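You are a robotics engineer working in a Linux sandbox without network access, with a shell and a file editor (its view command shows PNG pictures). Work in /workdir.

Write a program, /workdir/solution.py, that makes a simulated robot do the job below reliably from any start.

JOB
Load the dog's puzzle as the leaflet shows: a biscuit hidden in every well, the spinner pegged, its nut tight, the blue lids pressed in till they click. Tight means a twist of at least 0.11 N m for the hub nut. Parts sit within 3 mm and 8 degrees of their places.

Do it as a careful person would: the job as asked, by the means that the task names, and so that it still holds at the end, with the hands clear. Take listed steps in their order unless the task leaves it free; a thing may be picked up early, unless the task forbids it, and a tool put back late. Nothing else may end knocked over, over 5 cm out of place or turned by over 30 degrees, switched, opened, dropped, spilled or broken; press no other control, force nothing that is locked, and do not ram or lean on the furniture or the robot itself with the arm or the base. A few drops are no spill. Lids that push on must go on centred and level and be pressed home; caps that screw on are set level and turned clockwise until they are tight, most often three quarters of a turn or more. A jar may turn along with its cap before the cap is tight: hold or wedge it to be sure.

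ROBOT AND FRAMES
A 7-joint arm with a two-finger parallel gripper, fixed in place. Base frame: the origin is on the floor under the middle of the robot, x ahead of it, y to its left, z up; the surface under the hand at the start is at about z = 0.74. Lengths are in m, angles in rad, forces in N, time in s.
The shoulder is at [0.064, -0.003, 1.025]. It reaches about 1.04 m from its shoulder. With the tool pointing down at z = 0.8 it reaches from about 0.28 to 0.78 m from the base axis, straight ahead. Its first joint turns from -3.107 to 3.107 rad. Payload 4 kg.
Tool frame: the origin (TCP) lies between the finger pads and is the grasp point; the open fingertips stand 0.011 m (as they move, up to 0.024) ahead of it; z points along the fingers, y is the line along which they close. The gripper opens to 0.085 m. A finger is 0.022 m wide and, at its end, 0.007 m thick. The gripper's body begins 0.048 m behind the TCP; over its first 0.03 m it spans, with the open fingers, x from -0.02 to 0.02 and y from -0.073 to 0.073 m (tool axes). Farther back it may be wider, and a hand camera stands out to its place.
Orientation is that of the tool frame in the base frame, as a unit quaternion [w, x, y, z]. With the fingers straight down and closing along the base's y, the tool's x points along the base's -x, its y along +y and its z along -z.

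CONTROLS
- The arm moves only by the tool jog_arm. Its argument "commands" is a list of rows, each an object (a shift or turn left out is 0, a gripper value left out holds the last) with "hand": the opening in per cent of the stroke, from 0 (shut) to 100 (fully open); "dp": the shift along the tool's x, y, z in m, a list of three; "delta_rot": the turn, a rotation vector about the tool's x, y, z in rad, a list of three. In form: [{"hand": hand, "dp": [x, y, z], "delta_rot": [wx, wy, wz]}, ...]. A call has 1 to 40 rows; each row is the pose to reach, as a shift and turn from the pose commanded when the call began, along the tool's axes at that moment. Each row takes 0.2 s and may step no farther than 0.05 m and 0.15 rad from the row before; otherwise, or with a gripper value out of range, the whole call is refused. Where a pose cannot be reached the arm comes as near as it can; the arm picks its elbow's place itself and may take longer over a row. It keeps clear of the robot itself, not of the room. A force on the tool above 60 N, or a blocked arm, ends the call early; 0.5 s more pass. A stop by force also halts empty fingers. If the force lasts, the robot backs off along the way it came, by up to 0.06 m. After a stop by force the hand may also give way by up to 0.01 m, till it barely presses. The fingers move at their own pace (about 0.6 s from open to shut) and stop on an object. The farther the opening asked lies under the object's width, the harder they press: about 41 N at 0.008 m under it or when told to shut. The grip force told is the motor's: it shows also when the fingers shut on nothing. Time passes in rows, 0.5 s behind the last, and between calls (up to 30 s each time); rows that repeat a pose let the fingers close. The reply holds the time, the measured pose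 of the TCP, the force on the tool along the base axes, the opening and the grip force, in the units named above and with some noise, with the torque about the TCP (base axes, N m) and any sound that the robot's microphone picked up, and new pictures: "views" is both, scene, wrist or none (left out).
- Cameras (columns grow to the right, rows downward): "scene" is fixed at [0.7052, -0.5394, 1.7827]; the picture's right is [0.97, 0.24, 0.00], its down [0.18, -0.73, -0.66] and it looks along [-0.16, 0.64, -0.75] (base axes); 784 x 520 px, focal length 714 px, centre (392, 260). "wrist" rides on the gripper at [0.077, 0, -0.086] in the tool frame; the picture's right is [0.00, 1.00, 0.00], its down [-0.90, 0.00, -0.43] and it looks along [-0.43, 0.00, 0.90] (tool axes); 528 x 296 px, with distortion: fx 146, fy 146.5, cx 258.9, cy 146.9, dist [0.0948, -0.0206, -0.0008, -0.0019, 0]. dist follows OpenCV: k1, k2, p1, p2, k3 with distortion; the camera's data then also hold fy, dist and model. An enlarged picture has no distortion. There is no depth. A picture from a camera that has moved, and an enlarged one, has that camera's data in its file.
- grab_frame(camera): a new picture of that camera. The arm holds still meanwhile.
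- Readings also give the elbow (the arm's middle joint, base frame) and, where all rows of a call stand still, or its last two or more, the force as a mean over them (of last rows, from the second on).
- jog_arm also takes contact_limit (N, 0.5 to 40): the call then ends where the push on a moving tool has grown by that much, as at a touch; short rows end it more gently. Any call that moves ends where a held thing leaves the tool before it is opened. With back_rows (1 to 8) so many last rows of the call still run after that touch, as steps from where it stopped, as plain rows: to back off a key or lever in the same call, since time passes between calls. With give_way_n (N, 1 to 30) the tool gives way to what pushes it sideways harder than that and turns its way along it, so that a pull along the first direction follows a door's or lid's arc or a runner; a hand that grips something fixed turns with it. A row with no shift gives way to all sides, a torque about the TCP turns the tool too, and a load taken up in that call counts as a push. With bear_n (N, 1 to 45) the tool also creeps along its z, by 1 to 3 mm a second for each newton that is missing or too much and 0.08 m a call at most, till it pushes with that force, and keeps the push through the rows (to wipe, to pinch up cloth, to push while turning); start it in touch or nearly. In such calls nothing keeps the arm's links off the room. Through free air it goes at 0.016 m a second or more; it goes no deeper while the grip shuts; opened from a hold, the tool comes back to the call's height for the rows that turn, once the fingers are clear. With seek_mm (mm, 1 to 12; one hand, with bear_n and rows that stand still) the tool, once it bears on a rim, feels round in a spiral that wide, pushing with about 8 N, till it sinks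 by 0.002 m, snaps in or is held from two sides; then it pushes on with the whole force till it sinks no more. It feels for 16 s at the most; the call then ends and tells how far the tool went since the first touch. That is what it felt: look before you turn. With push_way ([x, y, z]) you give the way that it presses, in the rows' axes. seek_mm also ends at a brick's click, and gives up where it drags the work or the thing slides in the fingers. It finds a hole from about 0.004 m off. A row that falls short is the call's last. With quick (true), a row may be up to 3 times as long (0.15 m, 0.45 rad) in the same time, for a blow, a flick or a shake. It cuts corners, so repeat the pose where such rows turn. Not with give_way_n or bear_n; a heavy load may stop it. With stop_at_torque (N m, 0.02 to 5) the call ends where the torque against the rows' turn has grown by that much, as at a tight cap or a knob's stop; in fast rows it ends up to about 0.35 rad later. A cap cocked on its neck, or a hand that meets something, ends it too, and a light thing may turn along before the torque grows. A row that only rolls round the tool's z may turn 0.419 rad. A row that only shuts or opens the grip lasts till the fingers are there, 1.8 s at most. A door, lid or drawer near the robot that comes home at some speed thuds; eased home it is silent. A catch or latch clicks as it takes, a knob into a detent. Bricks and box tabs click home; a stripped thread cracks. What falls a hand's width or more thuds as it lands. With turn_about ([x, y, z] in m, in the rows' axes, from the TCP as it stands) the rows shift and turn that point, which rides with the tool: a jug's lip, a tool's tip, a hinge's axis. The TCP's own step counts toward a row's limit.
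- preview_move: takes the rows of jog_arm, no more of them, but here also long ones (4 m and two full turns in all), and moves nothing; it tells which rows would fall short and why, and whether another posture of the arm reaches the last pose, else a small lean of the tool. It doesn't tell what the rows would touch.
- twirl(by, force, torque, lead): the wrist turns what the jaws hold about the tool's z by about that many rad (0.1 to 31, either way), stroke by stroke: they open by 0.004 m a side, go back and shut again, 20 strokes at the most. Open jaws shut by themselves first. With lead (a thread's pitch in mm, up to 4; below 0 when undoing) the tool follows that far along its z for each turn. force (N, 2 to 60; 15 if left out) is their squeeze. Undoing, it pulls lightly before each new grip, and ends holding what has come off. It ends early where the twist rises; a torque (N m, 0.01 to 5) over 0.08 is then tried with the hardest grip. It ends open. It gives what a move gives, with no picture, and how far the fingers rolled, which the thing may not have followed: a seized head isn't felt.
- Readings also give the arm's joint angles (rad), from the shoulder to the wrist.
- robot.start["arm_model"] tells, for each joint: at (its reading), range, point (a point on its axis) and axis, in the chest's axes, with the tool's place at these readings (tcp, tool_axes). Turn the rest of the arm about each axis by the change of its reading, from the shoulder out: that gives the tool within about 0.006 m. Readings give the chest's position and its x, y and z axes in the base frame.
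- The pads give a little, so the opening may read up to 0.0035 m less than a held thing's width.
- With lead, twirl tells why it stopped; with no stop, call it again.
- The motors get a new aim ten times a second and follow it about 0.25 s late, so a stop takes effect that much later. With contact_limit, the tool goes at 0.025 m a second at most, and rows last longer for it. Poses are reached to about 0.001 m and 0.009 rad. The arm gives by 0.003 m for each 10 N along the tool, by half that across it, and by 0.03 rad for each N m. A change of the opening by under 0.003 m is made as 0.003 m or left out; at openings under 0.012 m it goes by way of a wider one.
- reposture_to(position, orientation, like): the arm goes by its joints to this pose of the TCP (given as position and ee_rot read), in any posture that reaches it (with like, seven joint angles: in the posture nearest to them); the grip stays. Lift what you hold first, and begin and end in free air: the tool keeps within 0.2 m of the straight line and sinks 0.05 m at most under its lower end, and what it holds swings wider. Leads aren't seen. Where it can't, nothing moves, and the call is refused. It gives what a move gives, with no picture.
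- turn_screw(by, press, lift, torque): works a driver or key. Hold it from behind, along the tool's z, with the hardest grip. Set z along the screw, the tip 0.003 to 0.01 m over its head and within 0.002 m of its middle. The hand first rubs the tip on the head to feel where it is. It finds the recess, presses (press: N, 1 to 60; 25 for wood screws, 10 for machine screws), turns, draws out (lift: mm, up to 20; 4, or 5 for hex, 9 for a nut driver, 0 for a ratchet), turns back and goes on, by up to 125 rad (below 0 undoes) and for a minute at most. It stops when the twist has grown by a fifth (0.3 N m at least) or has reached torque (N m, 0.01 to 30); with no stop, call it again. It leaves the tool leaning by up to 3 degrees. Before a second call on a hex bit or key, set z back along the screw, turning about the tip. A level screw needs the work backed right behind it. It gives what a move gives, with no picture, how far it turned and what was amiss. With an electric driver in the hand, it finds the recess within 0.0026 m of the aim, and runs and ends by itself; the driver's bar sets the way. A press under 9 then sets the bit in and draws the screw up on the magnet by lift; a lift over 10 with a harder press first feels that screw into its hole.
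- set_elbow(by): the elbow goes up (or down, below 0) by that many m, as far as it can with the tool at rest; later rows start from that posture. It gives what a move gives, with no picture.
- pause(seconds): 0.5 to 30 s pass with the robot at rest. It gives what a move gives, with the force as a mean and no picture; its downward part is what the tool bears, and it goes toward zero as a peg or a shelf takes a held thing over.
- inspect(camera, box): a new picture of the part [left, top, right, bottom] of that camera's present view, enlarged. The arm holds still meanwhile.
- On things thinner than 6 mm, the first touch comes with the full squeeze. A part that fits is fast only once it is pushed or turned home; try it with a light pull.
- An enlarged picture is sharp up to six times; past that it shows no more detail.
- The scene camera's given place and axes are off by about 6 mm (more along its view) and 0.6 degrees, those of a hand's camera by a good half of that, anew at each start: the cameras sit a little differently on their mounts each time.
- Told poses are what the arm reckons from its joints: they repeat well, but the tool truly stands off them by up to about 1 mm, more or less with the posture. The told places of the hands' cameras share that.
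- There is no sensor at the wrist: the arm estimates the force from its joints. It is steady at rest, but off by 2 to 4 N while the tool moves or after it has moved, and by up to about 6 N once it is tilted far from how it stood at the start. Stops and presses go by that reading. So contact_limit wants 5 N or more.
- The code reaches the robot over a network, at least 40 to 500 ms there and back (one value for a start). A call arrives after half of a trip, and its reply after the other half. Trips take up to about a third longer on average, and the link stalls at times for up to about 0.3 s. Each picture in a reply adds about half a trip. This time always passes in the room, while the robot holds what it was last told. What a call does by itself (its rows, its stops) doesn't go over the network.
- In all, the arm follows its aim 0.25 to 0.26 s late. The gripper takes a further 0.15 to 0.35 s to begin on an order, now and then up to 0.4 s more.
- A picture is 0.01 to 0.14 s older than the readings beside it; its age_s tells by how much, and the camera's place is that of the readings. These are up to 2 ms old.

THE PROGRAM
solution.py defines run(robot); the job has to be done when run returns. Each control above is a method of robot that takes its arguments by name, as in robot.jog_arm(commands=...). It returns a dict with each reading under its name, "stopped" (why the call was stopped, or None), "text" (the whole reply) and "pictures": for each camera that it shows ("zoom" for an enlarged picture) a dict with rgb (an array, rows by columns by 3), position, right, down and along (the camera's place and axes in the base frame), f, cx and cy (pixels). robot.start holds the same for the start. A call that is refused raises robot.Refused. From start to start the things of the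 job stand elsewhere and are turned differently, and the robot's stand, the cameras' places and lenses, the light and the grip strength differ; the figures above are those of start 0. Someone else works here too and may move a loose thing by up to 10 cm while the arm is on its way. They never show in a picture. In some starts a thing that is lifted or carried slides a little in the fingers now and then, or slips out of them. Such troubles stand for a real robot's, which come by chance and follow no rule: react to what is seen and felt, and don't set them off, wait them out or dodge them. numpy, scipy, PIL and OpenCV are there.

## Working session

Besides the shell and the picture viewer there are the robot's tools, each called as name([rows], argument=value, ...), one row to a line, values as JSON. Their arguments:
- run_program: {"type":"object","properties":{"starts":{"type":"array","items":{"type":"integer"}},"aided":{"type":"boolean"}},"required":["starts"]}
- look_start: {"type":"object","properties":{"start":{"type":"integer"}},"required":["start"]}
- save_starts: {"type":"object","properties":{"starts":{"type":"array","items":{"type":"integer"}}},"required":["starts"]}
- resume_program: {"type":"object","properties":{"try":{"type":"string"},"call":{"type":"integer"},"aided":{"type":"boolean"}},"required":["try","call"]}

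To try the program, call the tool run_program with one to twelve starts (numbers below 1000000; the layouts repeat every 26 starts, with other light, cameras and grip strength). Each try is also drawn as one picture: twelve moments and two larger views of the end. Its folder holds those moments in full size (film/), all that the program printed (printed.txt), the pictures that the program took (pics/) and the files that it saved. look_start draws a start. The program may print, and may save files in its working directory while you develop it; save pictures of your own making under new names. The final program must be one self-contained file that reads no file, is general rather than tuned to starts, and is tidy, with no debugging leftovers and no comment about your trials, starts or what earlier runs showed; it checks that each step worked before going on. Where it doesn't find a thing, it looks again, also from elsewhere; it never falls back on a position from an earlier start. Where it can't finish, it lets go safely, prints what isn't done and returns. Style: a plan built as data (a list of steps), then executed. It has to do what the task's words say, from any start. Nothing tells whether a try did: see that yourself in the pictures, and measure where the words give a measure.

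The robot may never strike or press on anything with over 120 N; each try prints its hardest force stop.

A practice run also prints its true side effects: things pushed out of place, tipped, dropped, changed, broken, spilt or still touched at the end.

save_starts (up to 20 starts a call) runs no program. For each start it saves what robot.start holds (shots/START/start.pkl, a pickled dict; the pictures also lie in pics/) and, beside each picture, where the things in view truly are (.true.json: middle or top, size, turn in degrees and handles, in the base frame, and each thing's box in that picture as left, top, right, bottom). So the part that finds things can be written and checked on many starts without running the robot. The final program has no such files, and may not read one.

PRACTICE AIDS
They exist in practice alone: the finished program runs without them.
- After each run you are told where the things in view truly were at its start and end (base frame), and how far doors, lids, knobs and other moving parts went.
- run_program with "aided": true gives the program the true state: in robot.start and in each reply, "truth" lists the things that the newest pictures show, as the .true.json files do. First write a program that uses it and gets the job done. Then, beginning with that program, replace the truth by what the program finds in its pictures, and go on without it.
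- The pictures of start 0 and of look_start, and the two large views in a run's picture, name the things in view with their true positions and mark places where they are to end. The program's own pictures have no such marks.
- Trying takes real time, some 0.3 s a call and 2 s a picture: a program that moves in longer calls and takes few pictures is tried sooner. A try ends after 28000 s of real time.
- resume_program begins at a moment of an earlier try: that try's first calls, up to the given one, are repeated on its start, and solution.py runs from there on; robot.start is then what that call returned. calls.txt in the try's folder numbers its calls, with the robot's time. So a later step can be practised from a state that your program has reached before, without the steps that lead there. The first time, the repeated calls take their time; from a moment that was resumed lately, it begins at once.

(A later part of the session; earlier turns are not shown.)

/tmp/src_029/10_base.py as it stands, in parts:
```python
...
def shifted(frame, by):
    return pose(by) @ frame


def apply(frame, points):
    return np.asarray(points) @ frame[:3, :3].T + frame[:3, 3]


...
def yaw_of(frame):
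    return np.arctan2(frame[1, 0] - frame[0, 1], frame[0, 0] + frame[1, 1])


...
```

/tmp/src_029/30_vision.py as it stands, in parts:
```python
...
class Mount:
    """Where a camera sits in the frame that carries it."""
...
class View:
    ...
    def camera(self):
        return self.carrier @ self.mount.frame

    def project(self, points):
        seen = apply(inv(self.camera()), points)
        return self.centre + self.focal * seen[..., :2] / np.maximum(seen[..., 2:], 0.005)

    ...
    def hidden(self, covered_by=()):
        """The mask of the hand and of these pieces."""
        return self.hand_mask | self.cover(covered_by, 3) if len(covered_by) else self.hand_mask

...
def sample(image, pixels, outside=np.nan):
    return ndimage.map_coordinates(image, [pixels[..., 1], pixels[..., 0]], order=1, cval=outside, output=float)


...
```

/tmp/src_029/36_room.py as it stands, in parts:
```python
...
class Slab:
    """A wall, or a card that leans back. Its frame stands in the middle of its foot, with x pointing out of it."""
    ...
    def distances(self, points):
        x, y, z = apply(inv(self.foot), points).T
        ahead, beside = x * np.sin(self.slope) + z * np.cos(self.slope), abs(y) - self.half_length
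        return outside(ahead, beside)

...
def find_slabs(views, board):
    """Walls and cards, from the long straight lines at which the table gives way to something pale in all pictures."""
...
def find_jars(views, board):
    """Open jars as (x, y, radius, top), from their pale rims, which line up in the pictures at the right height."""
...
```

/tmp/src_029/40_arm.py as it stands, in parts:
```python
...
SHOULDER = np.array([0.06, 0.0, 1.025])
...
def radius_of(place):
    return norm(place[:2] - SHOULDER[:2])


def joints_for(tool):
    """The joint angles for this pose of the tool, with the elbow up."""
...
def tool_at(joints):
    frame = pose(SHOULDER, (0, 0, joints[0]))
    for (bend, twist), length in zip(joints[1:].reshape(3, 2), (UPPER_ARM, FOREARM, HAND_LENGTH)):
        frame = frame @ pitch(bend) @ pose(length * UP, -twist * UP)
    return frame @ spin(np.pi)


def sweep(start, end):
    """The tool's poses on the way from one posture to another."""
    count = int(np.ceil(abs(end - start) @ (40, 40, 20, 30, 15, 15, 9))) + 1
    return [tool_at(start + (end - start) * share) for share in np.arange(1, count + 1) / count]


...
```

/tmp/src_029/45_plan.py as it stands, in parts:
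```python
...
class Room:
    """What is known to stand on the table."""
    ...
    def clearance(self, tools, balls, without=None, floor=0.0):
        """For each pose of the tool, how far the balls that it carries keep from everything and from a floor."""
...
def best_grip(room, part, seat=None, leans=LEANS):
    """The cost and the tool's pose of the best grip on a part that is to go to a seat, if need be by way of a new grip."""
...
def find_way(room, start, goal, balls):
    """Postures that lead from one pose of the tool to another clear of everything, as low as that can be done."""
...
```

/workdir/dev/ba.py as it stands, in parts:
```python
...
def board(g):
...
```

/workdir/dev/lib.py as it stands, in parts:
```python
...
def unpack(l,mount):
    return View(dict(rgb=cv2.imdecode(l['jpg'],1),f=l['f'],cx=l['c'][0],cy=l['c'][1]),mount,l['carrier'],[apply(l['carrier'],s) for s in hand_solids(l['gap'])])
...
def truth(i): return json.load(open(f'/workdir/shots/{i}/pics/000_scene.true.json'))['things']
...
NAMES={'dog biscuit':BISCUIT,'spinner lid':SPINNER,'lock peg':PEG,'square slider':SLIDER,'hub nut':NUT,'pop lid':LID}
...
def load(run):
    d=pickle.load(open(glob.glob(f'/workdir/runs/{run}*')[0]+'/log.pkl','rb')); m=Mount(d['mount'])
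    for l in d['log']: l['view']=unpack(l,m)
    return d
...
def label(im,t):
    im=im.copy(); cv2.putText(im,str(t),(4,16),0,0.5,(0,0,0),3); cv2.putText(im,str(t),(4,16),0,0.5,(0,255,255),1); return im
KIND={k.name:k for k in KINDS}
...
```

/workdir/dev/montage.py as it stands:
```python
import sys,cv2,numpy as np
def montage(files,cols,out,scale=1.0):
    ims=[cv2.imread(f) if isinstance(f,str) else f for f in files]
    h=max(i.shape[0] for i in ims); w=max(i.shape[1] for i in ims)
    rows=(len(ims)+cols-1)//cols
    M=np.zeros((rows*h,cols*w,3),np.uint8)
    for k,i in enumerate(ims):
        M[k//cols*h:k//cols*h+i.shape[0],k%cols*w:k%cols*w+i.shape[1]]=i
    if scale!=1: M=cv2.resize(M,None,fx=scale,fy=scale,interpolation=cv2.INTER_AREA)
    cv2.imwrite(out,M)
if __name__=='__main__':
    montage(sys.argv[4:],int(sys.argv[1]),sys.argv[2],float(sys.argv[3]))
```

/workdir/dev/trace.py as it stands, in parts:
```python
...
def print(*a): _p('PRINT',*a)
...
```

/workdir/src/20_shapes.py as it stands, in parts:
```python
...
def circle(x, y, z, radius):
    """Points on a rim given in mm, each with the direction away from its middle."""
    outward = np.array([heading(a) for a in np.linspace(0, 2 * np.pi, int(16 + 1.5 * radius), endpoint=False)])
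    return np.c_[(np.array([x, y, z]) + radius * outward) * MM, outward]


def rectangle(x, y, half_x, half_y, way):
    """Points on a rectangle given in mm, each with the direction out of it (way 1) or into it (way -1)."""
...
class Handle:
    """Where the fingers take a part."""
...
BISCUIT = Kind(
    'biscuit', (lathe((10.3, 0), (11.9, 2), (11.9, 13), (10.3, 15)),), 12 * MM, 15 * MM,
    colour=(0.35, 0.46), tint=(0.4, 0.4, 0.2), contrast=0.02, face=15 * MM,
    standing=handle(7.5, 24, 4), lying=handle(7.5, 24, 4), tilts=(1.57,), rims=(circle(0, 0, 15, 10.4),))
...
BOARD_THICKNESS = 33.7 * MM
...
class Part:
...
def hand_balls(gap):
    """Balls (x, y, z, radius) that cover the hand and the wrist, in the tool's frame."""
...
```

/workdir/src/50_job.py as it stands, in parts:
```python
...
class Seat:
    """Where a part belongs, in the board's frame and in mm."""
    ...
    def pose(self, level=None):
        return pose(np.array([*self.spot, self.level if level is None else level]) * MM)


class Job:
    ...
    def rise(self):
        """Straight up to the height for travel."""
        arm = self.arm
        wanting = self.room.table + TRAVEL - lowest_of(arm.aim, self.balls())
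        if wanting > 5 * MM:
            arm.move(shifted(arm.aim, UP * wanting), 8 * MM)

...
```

View /workdir/runs/033_start17/film.png

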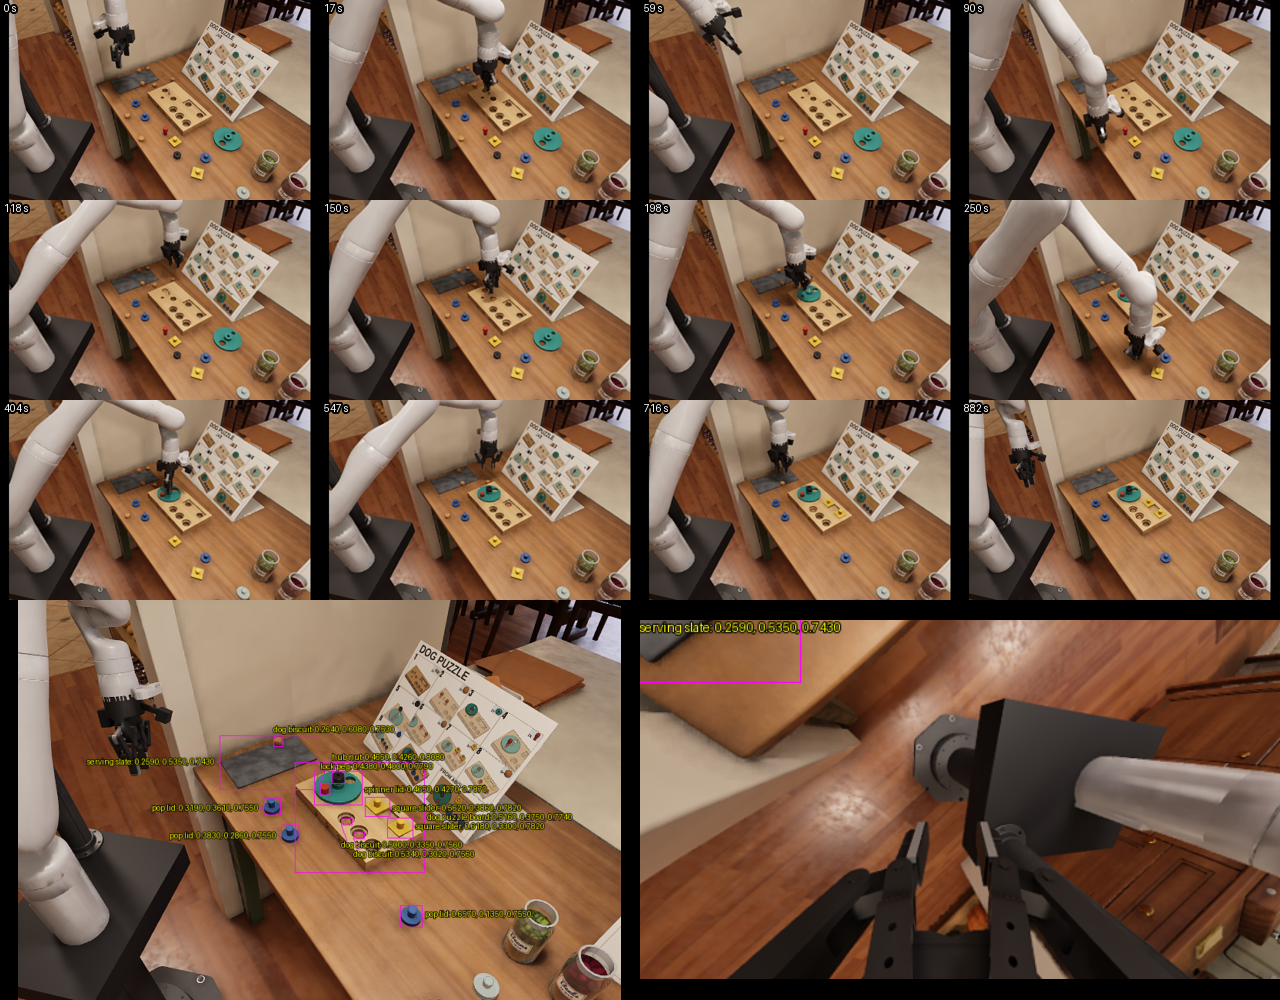

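```bash
cd /workdir; grep -n "slabs" runs/033_start17/trace.txt | cut -c1-400; grep -n -A22 "place biscuit@(112, -40) t=8[45]" runs/033_start17/trace.txt | head -40 | cut -c1-420; grep -n "dog biscuit\|<biscuit" runs/033_start17/trace.txt | head -12 | cut -c1-200; ls runs/033_start17
```

```text
9:    slabs [('[277.8 683.7 740.2] [  0.   0. -45.]', 0.53, 90), ('[624.8 503.4 740.2] [  -0.   -0. -141.]', 0.23, 63)] jars [[0.918 0.048 0.036 0.857]
337:place biscuit@(112, -40) t=855 call=427
338-  choose -> <biscuit [265.  608.4 736.6] [0. 0. 0.] 0.43>
339-  pick <biscuit [265.  608.4 736.6] [0. 0. 0.] 0.43> [566.8 267.8 774.9] [  0.    0.  -45.1] t=855 call=427
340-    ! 428 reposture_to {} F [-3.8, 0.0, 1.3] gap 0.036  [S] the forearm leant on something, up to 343 N | hardest press of base, trunk or arm so far: 321 N | stops so far: 2, the hardest at 152 N | stopped: the force on the tool passed its limit at 152 N (the readings are from after the stop); the commanded pose is now the measured one
341-PRINT put a biscuit into lid well 3: the arm stopped on its way: the force on the tool passed its limit at 152 N (the readings are from after the stop); the commanded pose is now the measured one
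342-recover t=858 call=428
343:place biscuit@(112, -40) t=858 call=428
344-  choose -> <biscuit [265.  608.4 736.6] [0. 0. 0.] 0.43>
345-  pick <biscuit [265.  608.4 736.6] [0. 0. 0.] 0.43> [566.8 267.8 774.9] [  0.    0.  -45.1] t=858 call=428
346-    ! 429 reposture_to {} F [-3.8, -0.4, -0.6] gap 0.036  [S] the forearm leant on something, up to 51 N | hardest press of base, trunk or arm so far: 321 N | stops so far: 3, the hardest at 152 N | stopped: the arm was blocked (forearm on something outside); the commanded pose is now the measured one
347-PRINT put a biscuit into lid well 3: the arm stopped on its way: the arm was blocked (forearm on something outside); the commanded pose is now the measured one
348-recover t=860 call=429
349-place biscuit@(112, -40) t=860 call=429
350-  choose -> <biscuit [265.  608.4 736.6] [0. 0. 0.] 0.43>
351-  pick <biscuit [265.  608.4 736.6] [0. 0. 0.] 0.43> [566.8 267.8 774.9] [  0.    0.  -45.1] t=860 call=429
352-    ! 430 reposture_to {} F [-2.6, 1.3, 0.4] gap 0.036  [S] the forearm leant on something, up to 58 N | hardest press of base, trunk or arm so far: 321 N | stops so far: 4, the hardest at 152 N | stopped: the arm was blocked (forearm on something outside); the commanded pose is now the measured one
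353-PRINT put a biscuit into lid well 3: the arm stopped on its way: the arm was blocked (forearm on something outside); the commanded pose is now the measured one
354-recover t=862 call=430
355-place biscuit@(112, -40) t=862 call=430
356-  choose -> <biscuit [265.  608.4 736.6] [0. 0. 0.] 0.43>
357-  pick <biscuit [265.  608.4 736.6] [0. 0. 0.] 0.43> [566.8 267.8 774.9] [  0.    0.  -45.1] t=862 call=430
358-    ! 431 reposture_to {} F [-1.7, 1.8, 0.8] gap 0.036  [S] the forearm leant on something, up to 62 N | hardest press of base, trunk or arm so far: 321 N | stops so far: 5, the hardest at 152 N | stopped: the arm was blocked (forearm on something outside); the commanded pose is now the measured one
359-PRINT put a biscuit into lid well 3: the arm stopped on its way: the arm was blocked (forearm on something outside); the commanded pose is now the measured one
360-recover t=864 call=431
361-place biscuit@(112, -40) t=864 call=431
362-  choose -> <biscuit [265.  608.4 736.6] [0. 0. 0.] 0.43>
363-  pick <biscuit [265.  608.4 736.6] [0. 0. 0.] 0.43> [566.8 267.8 774.9] [  0.    0.  -45.1] t=864 call=431
364-    ! 432 reposture_to {} F [-1.2, 2.4, 1.5] gap 0.036  [S] the forearm leant on something, up to 58 N | hardest press of base, trunk or arm so far: 321 N | stops so far: 6, the hardest at 152 N | stopped: the arm was blocked (forearm on something outside); the commanded pose is now the measured one
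365-PRINT put a biscuit into lid well 3: the arm stopped on its way: the arm was blocked (forearm on something outside); the commanded pose is now the measured one
20:      <biscuit [399.8 170.9 736.7] [ 0.  0. -0.] 0.78> 
21:      <biscuit [459.9 575.1 739.5] [ 0. -0.  0.] 0.78> 
22:      <biscuit [375.7 510.6 739.3] [ 0. -0.  0.] 0.75> 
23:      <biscuit [305.3 278.5 736.9] [ 0.  0. -0.] 0.67> 
24:      <biscuit [313.2 504.7 745.6] [0. 0. 0.] 0.64> 
25:      <biscuit [265.  608.4 736.6] [0. 0. 0.] 0.43> 
27:  choose -> <biscuit [399.8 170.9 736.7] [ 0.  0. -0.] 0.78>
28:  pick <biscuit [399.8 170.9 736.7] [ 0.  0. -0.] 0.78> [440.8 450.8 774.9] [  0.   0. -45.] t=69 call=51
30:    adopt <biscuit [398.6 170.4 737.9] [ 0.  0. -0.] 0.78> true-est [ 0.4 -0.4  1.6] tilt 0
32:    adopt <biscuit [399.5 170.4 740.1] [-0. -0.  0.] 0.75> true-est [-0.5 -0.4 -0.6] tilt 0
45:  see_seated -> <biscuit [-107.7    0.6  -15.5] [-0.3 -0.5 -0. ] 0.90> true-est [-0.7 -0.7 -1.9] tilt 0
47:  choose -> <biscuit [459.9 575.1 739.5] [ 0. -0.  0.] 0.78>
calls.txt
film
film.png
log.pkl
pics
printed.txt
snaps.pkl
solution.py
trace.txt
```

```bash
cd /workdir/dev; cat > /tmp/t.py <<'EOF'
exec(open('lib.py').read())
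S=[s for s in pickle.load(open('/workdir/runs/033_start17/snaps.pkl','rb')) if s['call']>=427][:2]
K=KIND; part=lambda t:Part(K[t[0]],np.array(t[1]),t[2],Handle(*t[3]))
s=S[0]; r=Room(np.array(s['board'])); r.place,r.home=np.array(s['place']),np.array(s['home'])
r.slabs=[Slab(np.array(a),b,c) for a,b,c in s['slabs']]; r.jars=[tuple(j) for j in s['jars']]; r.loose=[part(p) for p in s['loose']]
b=[p for p in r.loose if p.kind is BISCUIT][0]
seat=Seat(BISCUIT,(112,-40),-24,0,1); goal=r.board@seat.pose(1)
c,g=best_grip(r,b,goal); g=shifted(g,r.rise(b.pose)); aim=np.array(s['aim'])
print(c,g,joints_for(aim),joints_for(g))
way=find_way(r,aim,g,hand_balls(0.036))
for j in way: print(j,tool_at(j)[:3,3])
for t in sweep(joints_for(aim),way[0])[::6]: print(t[:3,3], r.slabs[0].distances(t[None,:3,3]))
print(np.array(S[1]['aim']), joints_for(np.array(S[1]['aim'])))
EOF
python /tmp/t.py; ls ../runs/033_start17/film ../runs/033_start17/pics | head -30
```

```text
1.5330034645099364 [[ 0.9408 -0.1736 -0.291   0.2664]
 [-0.1659 -0.9848  0.0513  0.6081]
 [-0.2955  0.     -0.9553  0.8571]
 [ 0.      0.      0.      1.    ]] [ 1.8383  0.4909  0.      1.9466  0.387   0.7387 -1.6792] [ 1.1067  1.0303  0.      0.8268 -0.2926  1.3808 -1.2117]
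[ 1.0766  0.6266  0.      1.2782 -0.2921  1.3433 -1.1695] [0.2278 0.4945 0.9671]
[ 1.1067  1.0303  0.      0.8268 -0.2926  1.3808 -1.2117] [0.2664 0.6081 0.8571]
[0.0319 0.4107 0.8579] [0.0192]
[0.0468 0.4188 0.8626] [0.0241]
[0.0614 0.4262 0.8675] [0.0291]
[0.0755 0.4331 0.8727] [0.0342]
[0.0894 0.4397 0.8784] [0.0393]
[0.1031 0.4462 0.8846] [0.0444]
[0.1167 0.4526 0.8914] [0.0496]
[0.1305 0.459  0.899 ] [0.0547]
[0.1444 0.4653 0.9073] [0.0601]
[0.1587 0.4715 0.9164] [0.0658]
[0.1735 0.4776 0.9265] [0.072]
[0.1889 0.4833 0.9375] [0.0789]
[0.2051 0.4886 0.9496] [0.0866]
[0.222  0.4932 0.9626] [0.0953]
[[ 0.8268  0.237   0.51    0.1233]
 [ 0.2445 -0.9682  0.0536  0.3937]
 [ 0.5065  0.0804 -0.8585  0.8541]
 [ 0.      0.      0.      1.    ]] [ 1.8165  0.5474  0.      2.0236  0.7694  0.8182 -2.162 ]
../runs/033_start17/film:
00_0s.png
01_17s.png
02_59s.png
03_90s.png
04_118s.png
05_150s.png
06_198s.png
07_250s.png
08_404s.png
09_547s.png
10_716s.png
11_882s.png

../runs/033_start17/pics:
000_scene.json
000_scene.png
000_wrist.json
000_wrist.png
001_scene.json
001_scene.png
007_zoom.json
007_zoom.png
011_zoom.json
011_zoom.png
015_zoom.json
015_zoom.png
018_zoom.json
018_zoom.png
022_zoom.json
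```

```bash
cd /workdir; sed -n 300,340p runs/033_start17/trace.txt | cut -c1-420; python -c "
import pickle
for s in pickle.load(open('/workdir/runs/033_start17/snaps.pkl','rb')): print(s['call'],s['what'],[round(r[3],3) for r in s['aim'][:3]])
" | head -24; grep -n "hardest\|leant" runs/033_start*/trace.txt | cut -d: -f1 | uniq -c
```

```text
    #98 examine
    #99 examine
    rejected <biscuit [158.3 339.3 754.2] [-37.1  84.2  37.2] 0.31> colour False true-est [100.6 263.2  -1.2] tilt 0
PRINT put a biscuit into lid well 3: the biscuit is not where it was seen
recover t=758 call=390
place biscuit@(112, -40) t=758 call=390
    search_near <biscuit [150.6 353.1 752. ] [ 29.9  86.2 -29.9] 0.70> t=758 call=390
      #100 search_near
      #101 search_near
          <biscuit [-60.7 261.5 745.8] [ 33.6 -35.6   2.8] 0.59> true-est [328.7 350.5   2.3] tilt 0
  choose -> <biscuit [-60.7 261.5 745.8] [ 33.6 -35.6   2.8] 0.59>
  pick <biscuit [-60.7 261.5 745.8] [ 33.6 -35.6   2.8] 0.59> [566.8 267.8 774.9] [  0.    0.  -45.1] t=772 call=397
    REFUSED reposture_to it found no way there; nothing moved
    ! 401 jog_arm {} F [-1.1, -1.5, 2.3] gap 0.036   out of reach, approached as far as the arm can: row 26 (row 26: the arm would meet the robot's body; short by 0.005 m and 0.07 rad)
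    ! 402 jog_arm {} F [-1.0, -1.5, 2.2] gap 0.036   out of reach, approached as far as the arm can: row 2 (row 2: the arm would meet the robot's body; short by 0.004 m and 0.07 rad)
    ! 403 jog_arm {} F [-0.6, -1.9, 2.4] gap 0.036   out of reach, approached as far as the arm can: row 2 (row 2: the arm would meet the robot's body; short by 0.003 m and 0.07 rad)
    REFUSED reposture_to it found no way there; nothing moved
    #102 examine
    rejected <biscuit [-61.9 256.7 742.9] [0. 0. 0.] 0.24> colour True true-est [325.9 351.3   2.6] tilt 0
PRINT put a biscuit into lid well 3: the biscuit is not where it was seen
recover t=803 call=408
place biscuit@(112, -40) t=803 call=408
    search_near <biscuit [-60.7 261.5 745.8] [ 33.6 -35.6   2.8] 0.59> t=803 call=408
      REFUSED reposture_to it found no way there; nothing moved
      REFUSED reposture_to it found no way there; nothing moved
      ! 414 jog_arm {} F [0.3, -0.4, 1.3] gap 0.0   out of reach, approached as far as the arm can: row 4 (row 4: joint 4 at its end (1 is at the shoulder); short by 0.004 m and 0.035 rad)
      ! 415 jog_arm {} F [-0.5, -1.3, 1.9] gap 0.0   out of reach, approached as far as the arm can: row 6 (row 6: joint 4 at its end (1 is at the shoulder); short by 0.003 m and 0.035 rad)
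      #103 search_near
      REFUSED reposture_to it found no way there; nothing moved
      ! 420 jog_arm {} F [1.0, 1.0, -1.4] gap 0.0   out of reach, approached as far as the arm can: row 2 (row 2: the arm would meet the robot's body; short by 0.007 m and 0.0 rad)
      REFUSED reposture_to it found no way there; nothing moved
      #104 search_near
  choose -> <biscuit [265.  608.4 736.6] [0. 0. 0.] 0.43>
  pick <biscuit [265.  608.4 736.6] [0. 0. 0.] 0.43> [566.8 267.8 774.9] [  0.    0.  -45.1] t=850 call=425
    ! 427 reposture_to {} F [0.0, 0.0, 1.6] gap 0.036  [S] stops so far: 1, the hardest at 75 N | stopped: the force on the tool passed its limit at 75 N (the readings are from after the stop); the commanded pose is now the measured one
PRINT put a biscuit into lid well 3: the arm stopped on its way: the force on the tool passed its limit at 75 N (the readings are from after the stop); the commanded pose is now the measured one
recover t=855 call=427
place biscuit@(112, -40) t=855 call=427
  choose -> <biscuit [265.  608.4 736.6] [0. 0. 0.] 0.43>
  pick <biscuit [265.  608.4 736.6] [0. 0. 0.] 0.43> [566.8 267.8 774.9] [  0.    0.  -45.1] t=855 call=427
    ! 428 reposture_to {} F [-3.8, 0.0, 1.3] gap 0.036  [S] the forearm leant on something, up to 343 N | hardest press of base, trunk or arm so far: 321 N | stops so far: 2, the hardest at 152 N | stopped: the force on the tool passed its limit at 152 N (the readings are from after the stop); the commanded pose is now the measured one
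3 measure the board and what stands round it [0.433, 0.299, 1.071]
33 look the table over [0.328, 0.402, 1.053]
51 put a biscuit into spinner well 1 [0.454, 0.062, 1.059]
73 put a biscuit into spinner well 2 [0.44, 0.452, 0.849]
95 put the spinner on its stud [0.491, 0.401, 0.85]
127 line the spinner up [0.434, 0.371, 0.873]
129 peg the spinner [0.434, 0.371, 0.873]
155 screw the nut on tight [0.44, 0.4, 0.849]
200 put a biscuit into track well 1 [0.465, 0.426, 0.847]
207 put a biscuit into track well 1 [0.376, 0.51, 0.848]
234 put a biscuit into track well 2 [0.564, 0.386, 0.85]
259 cover track well 1 with a slider [0.618, 0.331, 0.849]
297 cover track well 2 with a slider [0.562, 0.386, 0.849]
337 put a biscuit into lid well 1 [0.618, 0.33, 0.849]
359 put a biscuit into lid well 2 [0.501, 0.335, 0.849]
381 put a biscuit into lid well 3 [0.534, 0.301, 0.849]
390 put a biscuit into lid well 3 [0.163, 0.352, 0.873]
408 put a biscuit into lid well 3 [-0.07, 0.252, 0.852]
427 put a biscuit into lid well 3 [0.029, 0.409, 0.857]
428 put a biscuit into lid well 3 [0.123, 0.394, 0.854]
429 put a biscuit into lid well 3 [0.153, 0.394, 0.864]
430 put a biscuit into lid well 3 [0.138, 0.38, 0.862]
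431 put a biscuit into lid well 3 [0.132, 0.375, 0.863]
432 put a biscuit into lid well 3 [0.115, 0.36, 0.862]
     15 runs/033_start17/trace.txt
```

```bash
cd /workdir; sed -n 283,300p runs/033_start17/trace.txt | cut -c1-220; cd dev; cat > /tmp/t.py <<'EOF'
exec(open('lib.py').read())
np.set_printoptions(precision=2)
for i in range(26):
    T=truth(i); b=[t for t in T if t['name']=='dog puzzle board'][0]
    c=np.array(b.get('centre',b.get('top'))); room=Room(pose(c,(0,0,np.radians(b['yaw']))))
    P=np.array([t['centre'] for t in T if t['name'] in NAMES]); q=apply(inv(room.place),P); sh=apply(inv(room.place),SHOULDER)
    st=pickle.load(open(f'/workdir/shots/{i}/start.pkl','rb'))
    print(i,'along',np.array([q[:,0].min(),q[:,0].max()]),'across',np.array([q[:,1].min(),q[:,1].max()]),'shoulder',sh[:2],'rmin %.2f'%min(radius_of(p) for p in P),'rmax %.2f'%max(radius_of(p) for p in P),
      'near-from-shoulder %.2f'%(q[:,1].min()-sh[1]),'yaw %.0f'%np.degrees(yaw_of(room.place)),'fk',(tool_at(np.array(st['joint angles']))[:3,3]-st['position'])*1000)
EOF
python /tmp/t.py
```

```text
    adopt <biscuit [313.3 503.1 744.7] [ 0. -0.  0.] 0.77> true-est [-0.3  0.9  0.8] tilt 0
    lower True off [ 0.   0.2 -0.4] [ 0.  -0.   0.2] part 
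    #94 pick
  held [-0.1  0.2 27.5] [-0.  -0.  69.8] gap 0.024 lean 0.0
  set_in biscuit@(65, -40) t=730 call=372
      #95 measure_held
      slide [0.1 0.2 0.3] [ 0.2 -0.1 -0. ] 0.94
    measure_held -> True [-0.1  0.2 27.4] [-0.  -0.  69.8] 0.94 true-est [-0.   1.1  0.7] tilt 0
      #96 shares [0.914]
    fit_board [ 0.2 -0.2  0. ] [ 0.  0. -0.]
    lower True off [-0.1 -0.1 -0. ] [-0.  -0.  -0.1] part [ 64.9 -40.1  -1. ] [-0.  -0.  10.1]
  set_in -> True
    #97 see_seated
  see_seated -> <biscuit [ 65.  -39.  -24.1] [-0.4 -0.  -0. ] 1.00> true-est [-0.4  0.1 -1.2] tilt 0
place biscuit@(112, -40) t=743 call=381
  choose -> <biscuit [150.6 353.1 752. ] [ 29.9  86.2 -29.9] 0.70>
  pick <biscuit [150.6 353.1 752. ] [ 29.9  86.2 -29.9] 0.70> [566.8 267.8 774.9] [  0.    0.  -45.1] t=743 call=381
    #98 examine
0 along [-0.31  0.28] across [-0.27  0.08] shoulder [-0.12 -0.61] rmin 0.39 rmax 0.78 near-from-shoulder 0.34 yaw -40 fk [ 2.15  0.05 -0.06]
1 along [-0.4   0.28] across [-0.23  0.14] shoulder [ 0.22 -0.55] rmin 0.35 rmax 0.86 near-from-shoulder 0.32 yaw -91 fk [1.41 0.18 0.25]
2 along [-0.37  0.32] across [-0.27  0.07] shoulder [-0.24 -0.59] rmin 0.39 rmax 0.83 near-from-shoulder 0.32 yaw -38 fk [-9.11  1.35  3.57]
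3 along [-0.37  0.27] across [-0.26  0.12] shoulder [-0.16 -0.7 ] rmin 0.48 rmax 0.85 near-from-shoulder 0.44 yaw -39 fk [12.47 -1.27 -4.55]
4 along [-0.36  0.25] across [-0.21  0.12] shoulder [-0.15 -0.59] rmin 0.38 rmax 0.77 near-from-shoulder 0.38 yaw -46 fk [-8.66 -0.55  4.89]
5 along [-0.32  0.42] across [-0.25  0.17] shoulder [-0.03 -0.56] rmin 0.35 rmax 0.80 near-from-shoulder 0.32 yaw -51 fk [-8.26  1.    4.5 ]
6 along [-0.34  0.3 ] across [-0.23  0.1 ] shoulder [-0.16 -0.64] rmin 0.42 rmax 0.78 near-from-shoulder 0.40 yaw -40 fk [1.36 0.37 0.58]
7 along [-0.36  0.31] across [-0.23  0.12] shoulder [ 0.01 -0.6 ] rmin 0.42 rmax 0.78 near-from-shoulder 0.37 yaw -82 fk [-8.53  0.17  4.5 ]
8 along [-0.38  0.3 ] across [-0.23  0.11] shoulder [-0.06 -0.54] rmin 0.32 rmax 0.68 near-from-shoulder 0.31 yaw -41 fk [2.16 0.24 0.43]
9 along [-0.38  0.35] across [-0.22  0.12] shoulder [ 0.1  -0.64] rmin 0.43 rmax 0.86 near-from-shoulder 0.42 yaw -87 fk [-4.6   0.37  1.43]
10 along [-0.36  0.33] across [-0.18  0.16] shoulder [-0.14 -0.5 ] rmin 0.34 rmax 0.74 near-from-shoulder 0.32 yaw -43 fk [ 1.64 -0.54  0.69]
11 along [-0.4   0.26] across [-0.23  0.05] shoulder [-0.32 -0.54] rmin 0.34 rmax 0.79 near-from-shoulder 0.31 yaw -131 fk [-5.65  1.53  0.93]
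12 along [-0.35  0.35] across [-0.22  0.11] shoulder [-0.01 -0.69] rmin 0.48 rmax 0.82 near-from-shoulder 0.47 yaw -45 fk [ 6.    0.6  -1.57]
13 along [-0.38  0.32] across [-0.22  0.08] shoulder [-0.13 -0.55] rmin 0.33 rmax 0.72 near-from-shoulder 0.33 yaw -46 fk [14.85 -0.   -4.1 ]
14 along [-0.39  0.33] across [-0.26  0.11] shoulder [-0.13 -0.62] rmin 0.39 rmax 0.75 near-from-shoulder 0.36 yaw -45 fk [ 6.63  0.21 -1.49]
15 along [-0.39  0.31] across [-0.26  0.07] shoulder [-0.03 -0.58] rmin 0.32 rmax 0.69 near-from-shoulder 0.32 yaw -46 fk [ 4.09  0.83 -1.04]
16 along [-0.34  0.35] across [-0.25  0.04] shoulder [-0.07 -0.57] rmin 0.32 rmax 0.70 near-from-shoulder 0.31 yaw -49 fk [-7.94 -0.99  2.28]
17 along [-0.34  0.3 ] across [-0.23  0.1 ] shoulder [-0.06 -0.59] rmin 0.37 rmax 0.72 near-from-shoulder 0.36 yaw -45 fk [ 1.28 -0.42  0.05]
18 along [-0.33  0.34] across [-0.26 -0.01] shoulder [-0.2  -0.58] rmin 0.38 rmax 0.67 near-from-shoulder 0.32 yaw -35 fk [11.73 -0.39 -4.08]
19 along [-0.35  0.32] across [-0.26  0.11] shoulder [-0.08 -0.67] rmin 0.43 rmax 0.85 near-from-shoulder 0.42 yaw -49 fk [ -2.89 -12.24  -8.33]
20 along [-0.33  0.35] across [-0.25  0.11] shoulder [-0.16 -0.59] rmin 0.36 rmax 0.77 near-from-shoulder 0.34 yaw -88 fk [11.9  -0.61 -6.63]
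21 along [-0.31  0.38] across [-0.24  0.16] shoulder [-0.04 -0.58] rmin 0.36 rmax 0.78 near-from-shoulder 0.34 yaw -94 fk [12.91 -2.51 -4.54]
22 along [-0.37  0.33] across [-0.26  0.11] shoulder [-0.21 -0.57] rmin 0.35 rmax 0.75 near-from-shoulder 0.31 yaw -46 fk [ 4.32  1.01 -1.91]
23 along [-0.3   0.36] across [-0.24  0.13] shoulder [-0.11 -0.65] rmin 0.42 rmax 0.78 near-from-shoulder 0.41 yaw -38 fk [ 0.99 -0.04  0.06]
24 along [-0.35  0.36] across [-0.23  0.07] shoulder [-0.11 -0.61] rmin 0.39 rmax 0.69 near-from-shoulder 0.39 yaw -39 fk [ 1.35 -0.97 -0.18]
25 along [-0.36  0.3 ] across [-0.22  0.15] shoulder [ 0.1  -0.64] rmin 0.47 rmax 0.91 near-from-shoulder 0.42 yaw -48 fk [12.46 -1.56 -4.61]
```

```bash
cd /workdir/dev; cat > /tmp/t.py <<'EOF'
exec(open('lib.py').read())
out={}
for run in sorted(glob.glob('/workdir/runs/033_*')+glob.glob('/workdir/runs/020_*')+glob.glob('/workdir/runs/021_*')):
    st=int(run.split('start')[1])
    d=pickle.load(open(run+'/log.pkl','rb')); L=d['log']
    W=[l for l in L if l['tag']=='wide'][:3]; T=[l for l in L if l['tag']=='tile'][:12]
    out[run.split('/')[-1]]=dict(wide=W,mount=d['mount'],board=T[0]['board'])
    c=f"/workdir/tmp/tiles_{run.split('/')[-1]}.pkl"
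    if not os.path.exists(c):
        m=Mount(d['mount']); wide=[unpack(l,m) for l in W]; board=T[0]['board']
        pickle.dump((T,d['mount'],board,[(s.foot,s.half_length,s.slope) for s in find_slabs(wide,board)],find_jars(wide,board)),open(c,'wb'))
    del d,L
pickle.dump(out,open('/workdir/tmp/wides.pkl','wb'))
EOF
python /tmp/t.py; cat > /tmp/t.py <<'EOF'
exec(open('lib.py').read())
D=pickle.load(open('/workdir/tmp/wides.pkl','rb')); ims=[]
for run,d in D.items():
    m=Mount(d['mount']); W=[unpack(l,m) for l in d['wide']]; room=Room(d['board'])
    xs,ys=np.meshgrid(np.arange(-0.7,0.7,0.004),np.arange(0.4,-0.55,-0.004)); P=apply(room.place,np.stack([xs,ys,0*xs-BOARD_THICKNESS],-1))
    tot=0;cnt=0
    for v in W:
        px=v.project(P); ok=(sample(v.hidden().astype(float),px,1)==0)&(apply(inv(v.camera()),P)[...,2]>0.01)
        tot=tot+np.stack([sample(v.rgb[...,k].astype(float),px,0) for k in (2,1,0)],-1)*ok[...,None]; cnt=cnt+ok[...,None]
    im=(tot/np.maximum(cnt,1)).astype(np.uint8).copy()
    to=lambda q:(int((q[0]+0.7)/0.004),int((0.4-q[1])/0.004))
    cv2.rectangle(im,to((-0.5,0.25)),to((0.5,-0.3)),(0,255,0),1)
    cv2.circle(im,to(apply(inv(room.place),SHOULDER)),int(0.3/0.004),(255,0,255),1)
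    ims.append(label(im,run))
montage(ims,5,'/workdir/tmp/m.png',1)
EOF
python /tmp/t.py
```

```text
(no output)
```

View /workdir/tmp/m.png

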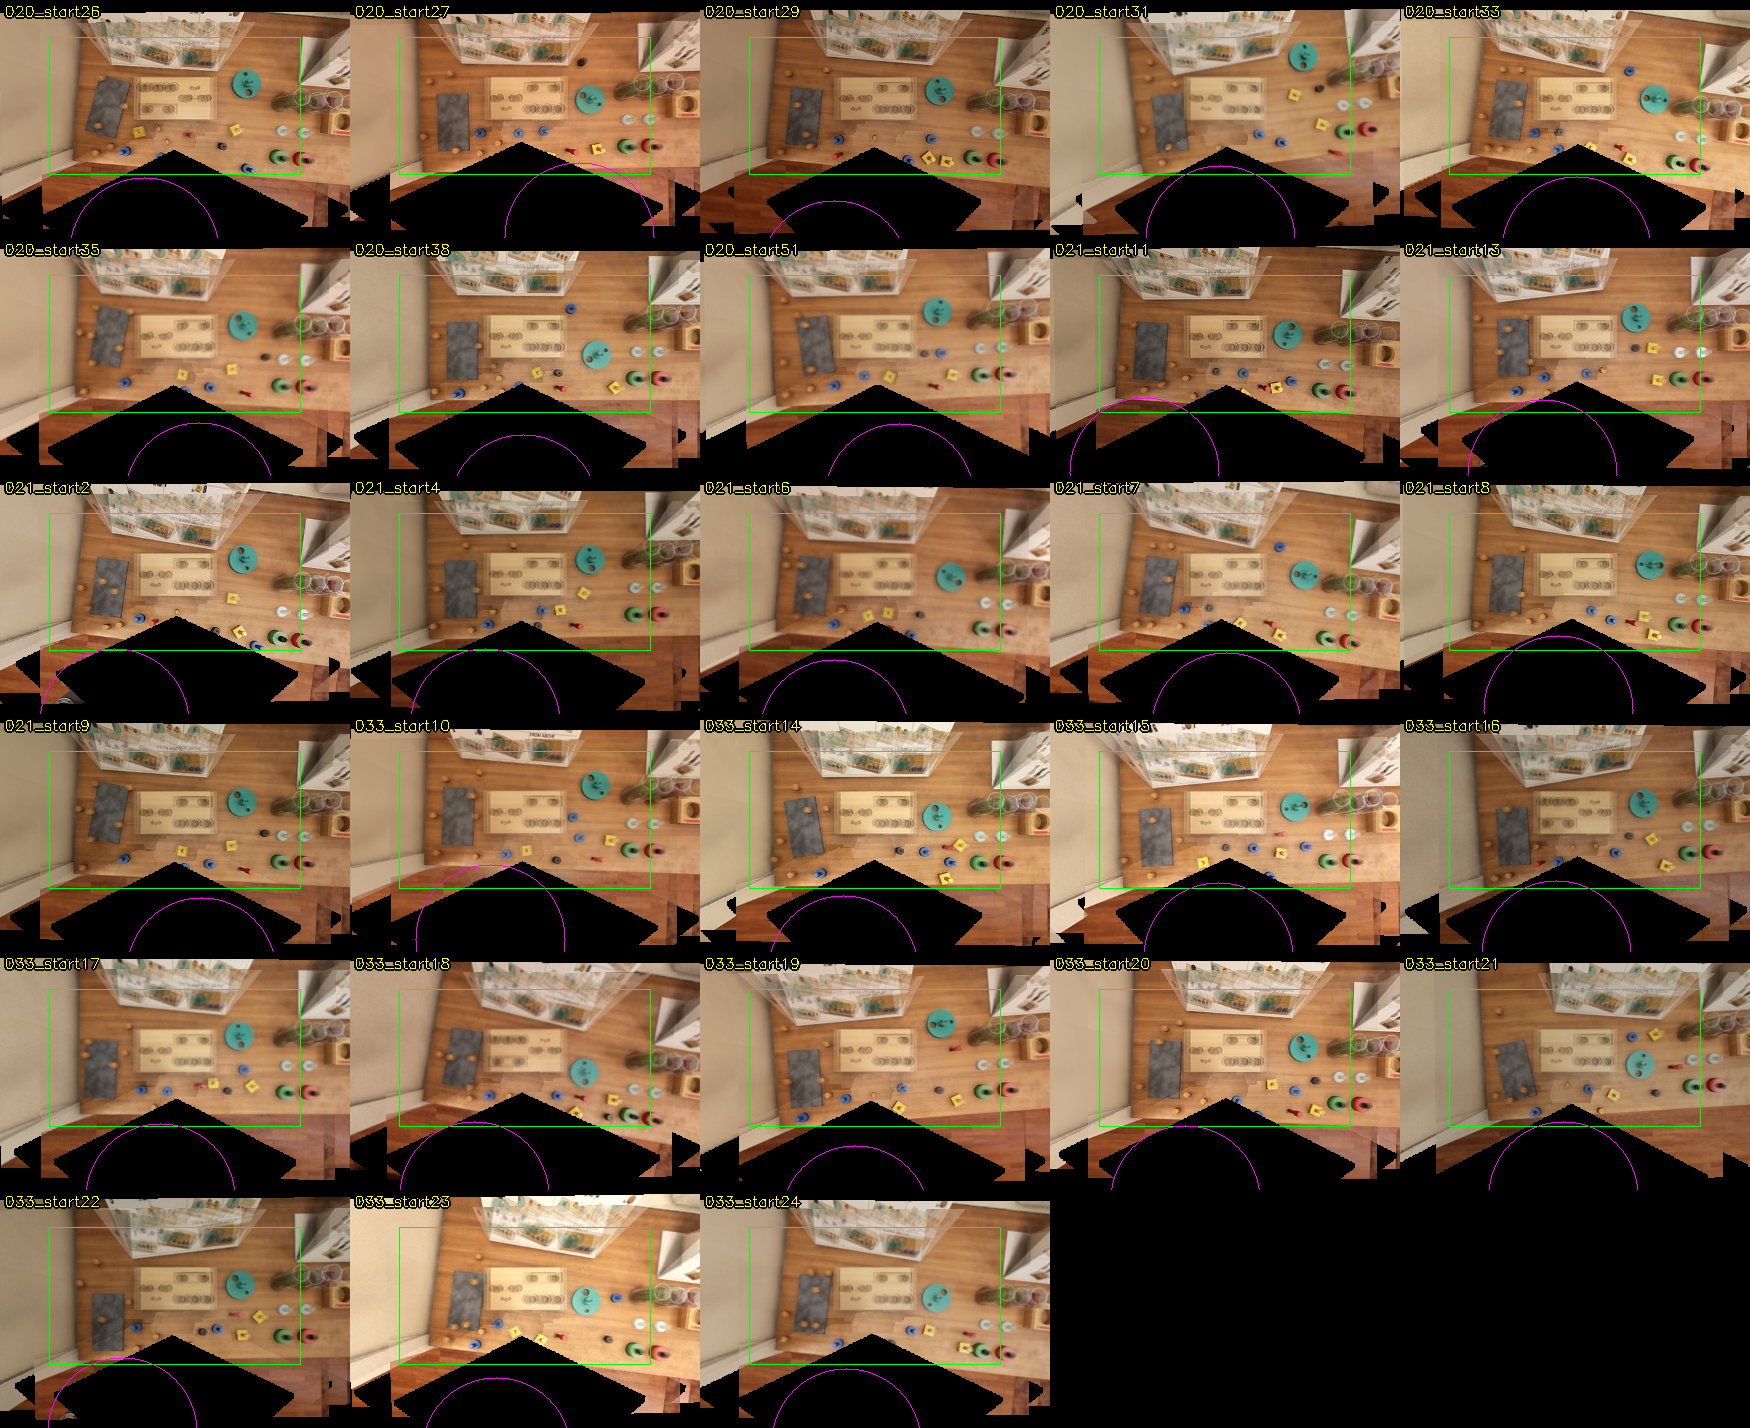

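```bash
cd /workdir/dev; cat > /tmp/t.py <<'EOF'
exec(open('lib.py').read())
S=[s for s in pickle.load(open('/workdir/runs/033_start17/snaps.pkl','rb')) if s['call']>=427][:2]
K=KIND; part=lambda t:Part(K[t[0]],np.array(t[1]),t[2],Handle(*t[3]))
s=S[0]; r=Room(np.array(s['board'])); r.place,r.home=np.array(s['place']),np.array(s['home'])
r.slabs=[Slab(np.array(a),b,c) for a,b,c in s['slabs']]; r.jars=[tuple(j) for j in s['jars']]; r.loose=[part(p) for p in s['loose']]
b=[p for p in r.loose if p.kind is BISCUIT][0]
seat=Seat(BISCUIT,(112,-40),-24,0,1); goal=r.board@seat.pose(1)
c,g=best_grip(r,b,goal); g=shifted(g,r.rise(b.pose))
d=pickle.load(open('/workdir/runs/033_start17/log.pkl','rb'))
for i in (100,101,102,103,104): 
    aim=d['log'][i]['carrier']; print(i,aim[:3,3],joints_for(aim),r.clearance([aim],hand_balls(0.036)))
way=find_way(r,aim,g,hand_balls(0.036))
for j in way: print(j,tool_at(j)[:3,3])
for t in sweep(joints_for(aim),way[0])[::8]: print(t[:3,3], r.clearance([t],hand_balls(0.036)))
np.set_printoptions(precision=2)
for i in range(26):
    T=truth(i); b=[t for t in T if t['name']=='dog puzzle board'][0]
    c=np.array(b.get('centre',b.get('top'))); room=Room(pose(c,(0,0,np.radians(b['yaw']))))
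    P=np.array([t['centre'] for t in T if t['name'] in NAMES]); N=np.array([t['centre'] for t in T if t['name'] in NAMES and t['name']!='dog biscuit'])
    print('%.2f'%(apply(inv(room.place),P)[:,1].min()-apply(inv(room.place),N)[:,1].min()),end=' ')
EOF
python /tmp/t.py; grep -n -B3 -A25 "call=200" ../runs/033_start17/trace.txt | cut -c1-200
```

```text
100 [0.1478 0.3633 0.9432] [ 1.2422  0.2115  0.      1.9974 -0.1492  0.836   0.9521] [0.0328]
101 [0.1715 0.3561 0.9436] [ 1.363   0.2097  0.      1.9989  0.1557  0.8369 -0.9607] [0.0708]
102 [0.2193 0.2954 0.8905] [ 1.2542  0.2392  0.      2.2051  0.3324  0.6289 -0.1483] [0.1203]
103 [-0.0312  0.257   0.9433] [ 1.7385  0.0657  0.      2.1773 -0.1916  0.9236  1.795 ] [0.0096]
104 [-0.0412  0.3834  0.8357] [ 1.9393  0.4905  0.      2.0228  0.2503  0.6066 -1.5213] [-0.0971]
[ 1.0766  0.6266  0.      1.2782 -0.2921  1.3433 -1.1695] [0.2278 0.4945 0.9671]
[ 1.1067  1.0303  0.      0.8268 -0.2926  1.3808 -1.2117] [0.2664 0.6081 0.8571]
[-0.0385  0.3858  0.8366] [-0.097]
[-0.0163  0.404   0.8441] [-0.0967]
[0.0065 0.4202 0.8524] [-0.0948]
[0.0297 0.4346 0.8615] [-0.0885]
[0.0534 0.4476 0.8715] [-0.0777]
[0.0776 0.4591 0.8825] [-0.0624]
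[0.1024 0.4692 0.8946] [-0.0427]
[0.1279 0.4779 0.9079] [-0.0254]
[0.1543 0.4851 0.9226] [-0.0062]
[0.1816 0.4904 0.9385] [0.0152]
[0.2098 0.4937 0.9557] [0.0389]
0.00 0.00 0.00 0.00 -0.01 -0.01 0.00 0.00 0.00 0.00 0.00 -0.00 0.00 -0.00 -0.01 -0.01 -0.01 -0.07 0.00 0.00 0.00 0.00 0.00 -0.03 0.00 -0.03 147-  ! 198 twirl {'by': 12, 'force': 20, 'torque': 0.18, 'lead': 1.0} F [-0.9, -1.1, -1.2] gap 0.0447  [S] fingers rolled: 11.188 | strokes: 6 | stopped: the twist at the wrist rose to the torque ask
148-    #56 see_seated
149-  see_seated -> <nut [-72.8  -0.1  25.3] [-0.4 -0.2 63.5] 0.84> true-est [ 0.1 -0.7  0.3] tilt 0
150:place biscuit@(25.5, 40) t=462 call=200
151-  choose -> <biscuit [375.7 510.6 739.3] [ 0. -0.  0.] 0.75>
152:  pick <biscuit [375.7 510.6 739.3] [ 0. -0.  0.] 0.75> [562.7 385.4 774.9] [  0.    0.  -45.1] t=462 call=200
153-    #57 examine
154-    adopt <biscuit [376.  509.8 740.2] [-0.  0.  0.] 0.79> true-est [-1.   0.2 -0.7] tilt 0
155-    #58 pick
156-    rejected <biscuit [375.9 510.  740.2] [ 0.  0. -0.] 0.49> colour True true-est [-63.   -6.    5.3] tilt 0
157-PRINT put a biscuit into track well 1: the biscuit is not where it was seen
158-recover t=477 call=206
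159-place biscuit@(25.5, 40) t=480 call=207
160-    search_near <biscuit [376.  509.8 740.2] [-0.  0.  0.] 0.79> t=480 call=207
161-      #59 search_near
162-      #60 search_near
163-          <biscuit [307.8 637.  745.1] [0. 0. 0.] 0.75> true-est [ 0.2 -1.   0.4] tilt 0
164-          <biscuit [436.  553.  741.4] [16.4  5.  -0.8] 0.74> true-est [ 1.4 -2.9 -1.6] tilt 0
165-          <biscuit [150.6 353.1 752. ] [ 29.9  86.2 -29.9] 0.70> true-est [149.5 -71.5  -5. ] tilt 0
166-          <biscuit [235.1 614.  745. ] [ 31.6 -21.4  15.8] 0.57> true-est [30.9 -1.8  2.1] tilt 0
167-  choose -> <biscuit [307.8 637.  745.1] [0. 0. 0.] 0.75>
168-  pick <biscuit [307.8 637.  745.1] [0. 0. 0.] 0.75> [562.7 385.4 774.9] [  0.    0.  -45.1] t=491 call=214
169-    #61 examine
170-    adopt <biscuit [308.1 636.3 746.6] [ 0.  0. -0.] 0.84> true-est [-0.1 -0.3 -1.1] tilt 0
171-    #62 pick
172-    adopt <biscuit [308.2 636.2 746.6] [ 0.  0. -0.] 0.78> true-est [-0.2 -0.2 -1.1] tilt 0
173-    lower True off [0.1 0.4 0. ] [-0.1  0.  -0.2] part 
174-    #63 pick
175-  held [ 7.5  0.2 28.8] [ -4.5  16.8 -29.6] gap 0.0237 lean 0.3
176-  set_in biscuit@(25.5, 40) t=513 call=225
177-      #64 measure_held
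```

```bash
cd /workdir; grep -h "out of reach, appr" runs/0[1-3]*/trace.txt | grep -v start17 | cut -c1-260 | head -20; echo; grep -H "reposture_to {}" runs/0[1-3]*/trace.txt | grep -v 033_start17 | sed 's/.*gap [0-9.]* //' | sed 's/\[[-0-9. ]*\]//g' | cut -c1-150 | sort | uniq -c | sort -rn | head; grep -c "REFUSED" runs/033*/trace.txt runs/020*/trace.txt
```

```text
    ! 401 jog_arm {} F [-1.1, -1.5, 2.3] gap 0.036   out of reach, approached as far as the arm can: row 26 (row 26: the arm would meet the robot's body; short by 0.005 m and 0.07 rad)
    ! 402 jog_arm {} F [-1.0, -1.5, 2.2] gap 0.036   out of reach, approached as far as the arm can: row 2 (row 2: the arm would meet the robot's body; short by 0.004 m and 0.07 rad)
    ! 403 jog_arm {} F [-0.6, -1.9, 2.4] gap 0.036   out of reach, approached as far as the arm can: row 2 (row 2: the arm would meet the robot's body; short by 0.003 m and 0.07 rad)
      ! 414 jog_arm {} F [0.3, -0.4, 1.3] gap 0.0   out of reach, approached as far as the arm can: row 4 (row 4: joint 4 at its end (1 is at the shoulder); short by 0.004 m and 0.035 rad)
      ! 415 jog_arm {} F [-0.5, -1.3, 1.9] gap 0.0   out of reach, approached as far as the arm can: row 6 (row 6: joint 4 at its end (1 is at the shoulder); short by 0.003 m and 0.035 rad)
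      ! 420 jog_arm {} F [1.0, 1.0, -1.4] gap 0.0   out of reach, approached as far as the arm can: row 2 (row 2: the arm would meet the robot's body; short by 0.007 m and 0.0 rad)
  ! 2 jog_arm {} F [0.0, 1.1, -2.0] gap 0.0   out of reach, approached as far as the arm can: row 9 (row 9: joint 1 at its end (1 is at the shoulder); short by 0.009 m and 0.0 rad)

      2   [S] stopped: the held thing left the tool; the commanded pose is now the measured one
      1   stopped: the held thing left the tool; the commanded pose is now the measured one
runs/033_start10/trace.txt:0
runs/033_start14/trace.txt:0
runs/033_start15/trace.txt:0
runs/033_start16/trace.txt:0
runs/033_start17/trace.txt:6
runs/033_start18/trace.txt:0
runs/033_start19/trace.txt:0
runs/033_start20/trace.txt:0
runs/033_start21/trace.txt:0
runs/033_start22/trace.txt:0
runs/033_start23/trace.txt:0
runs/033_start24/trace.txt:1
runs/020_start26/trace.txt:0
runs/020_start27/trace.txt:0
runs/020_start29/trace.txt:0
runs/020_start31/trace.txt:0
runs/020_start33/trace.txt:0
runs/020_start35/trace.txt:0
runs/020_start38/trace.txt:0
runs/020_start51/trace.txt:1
```

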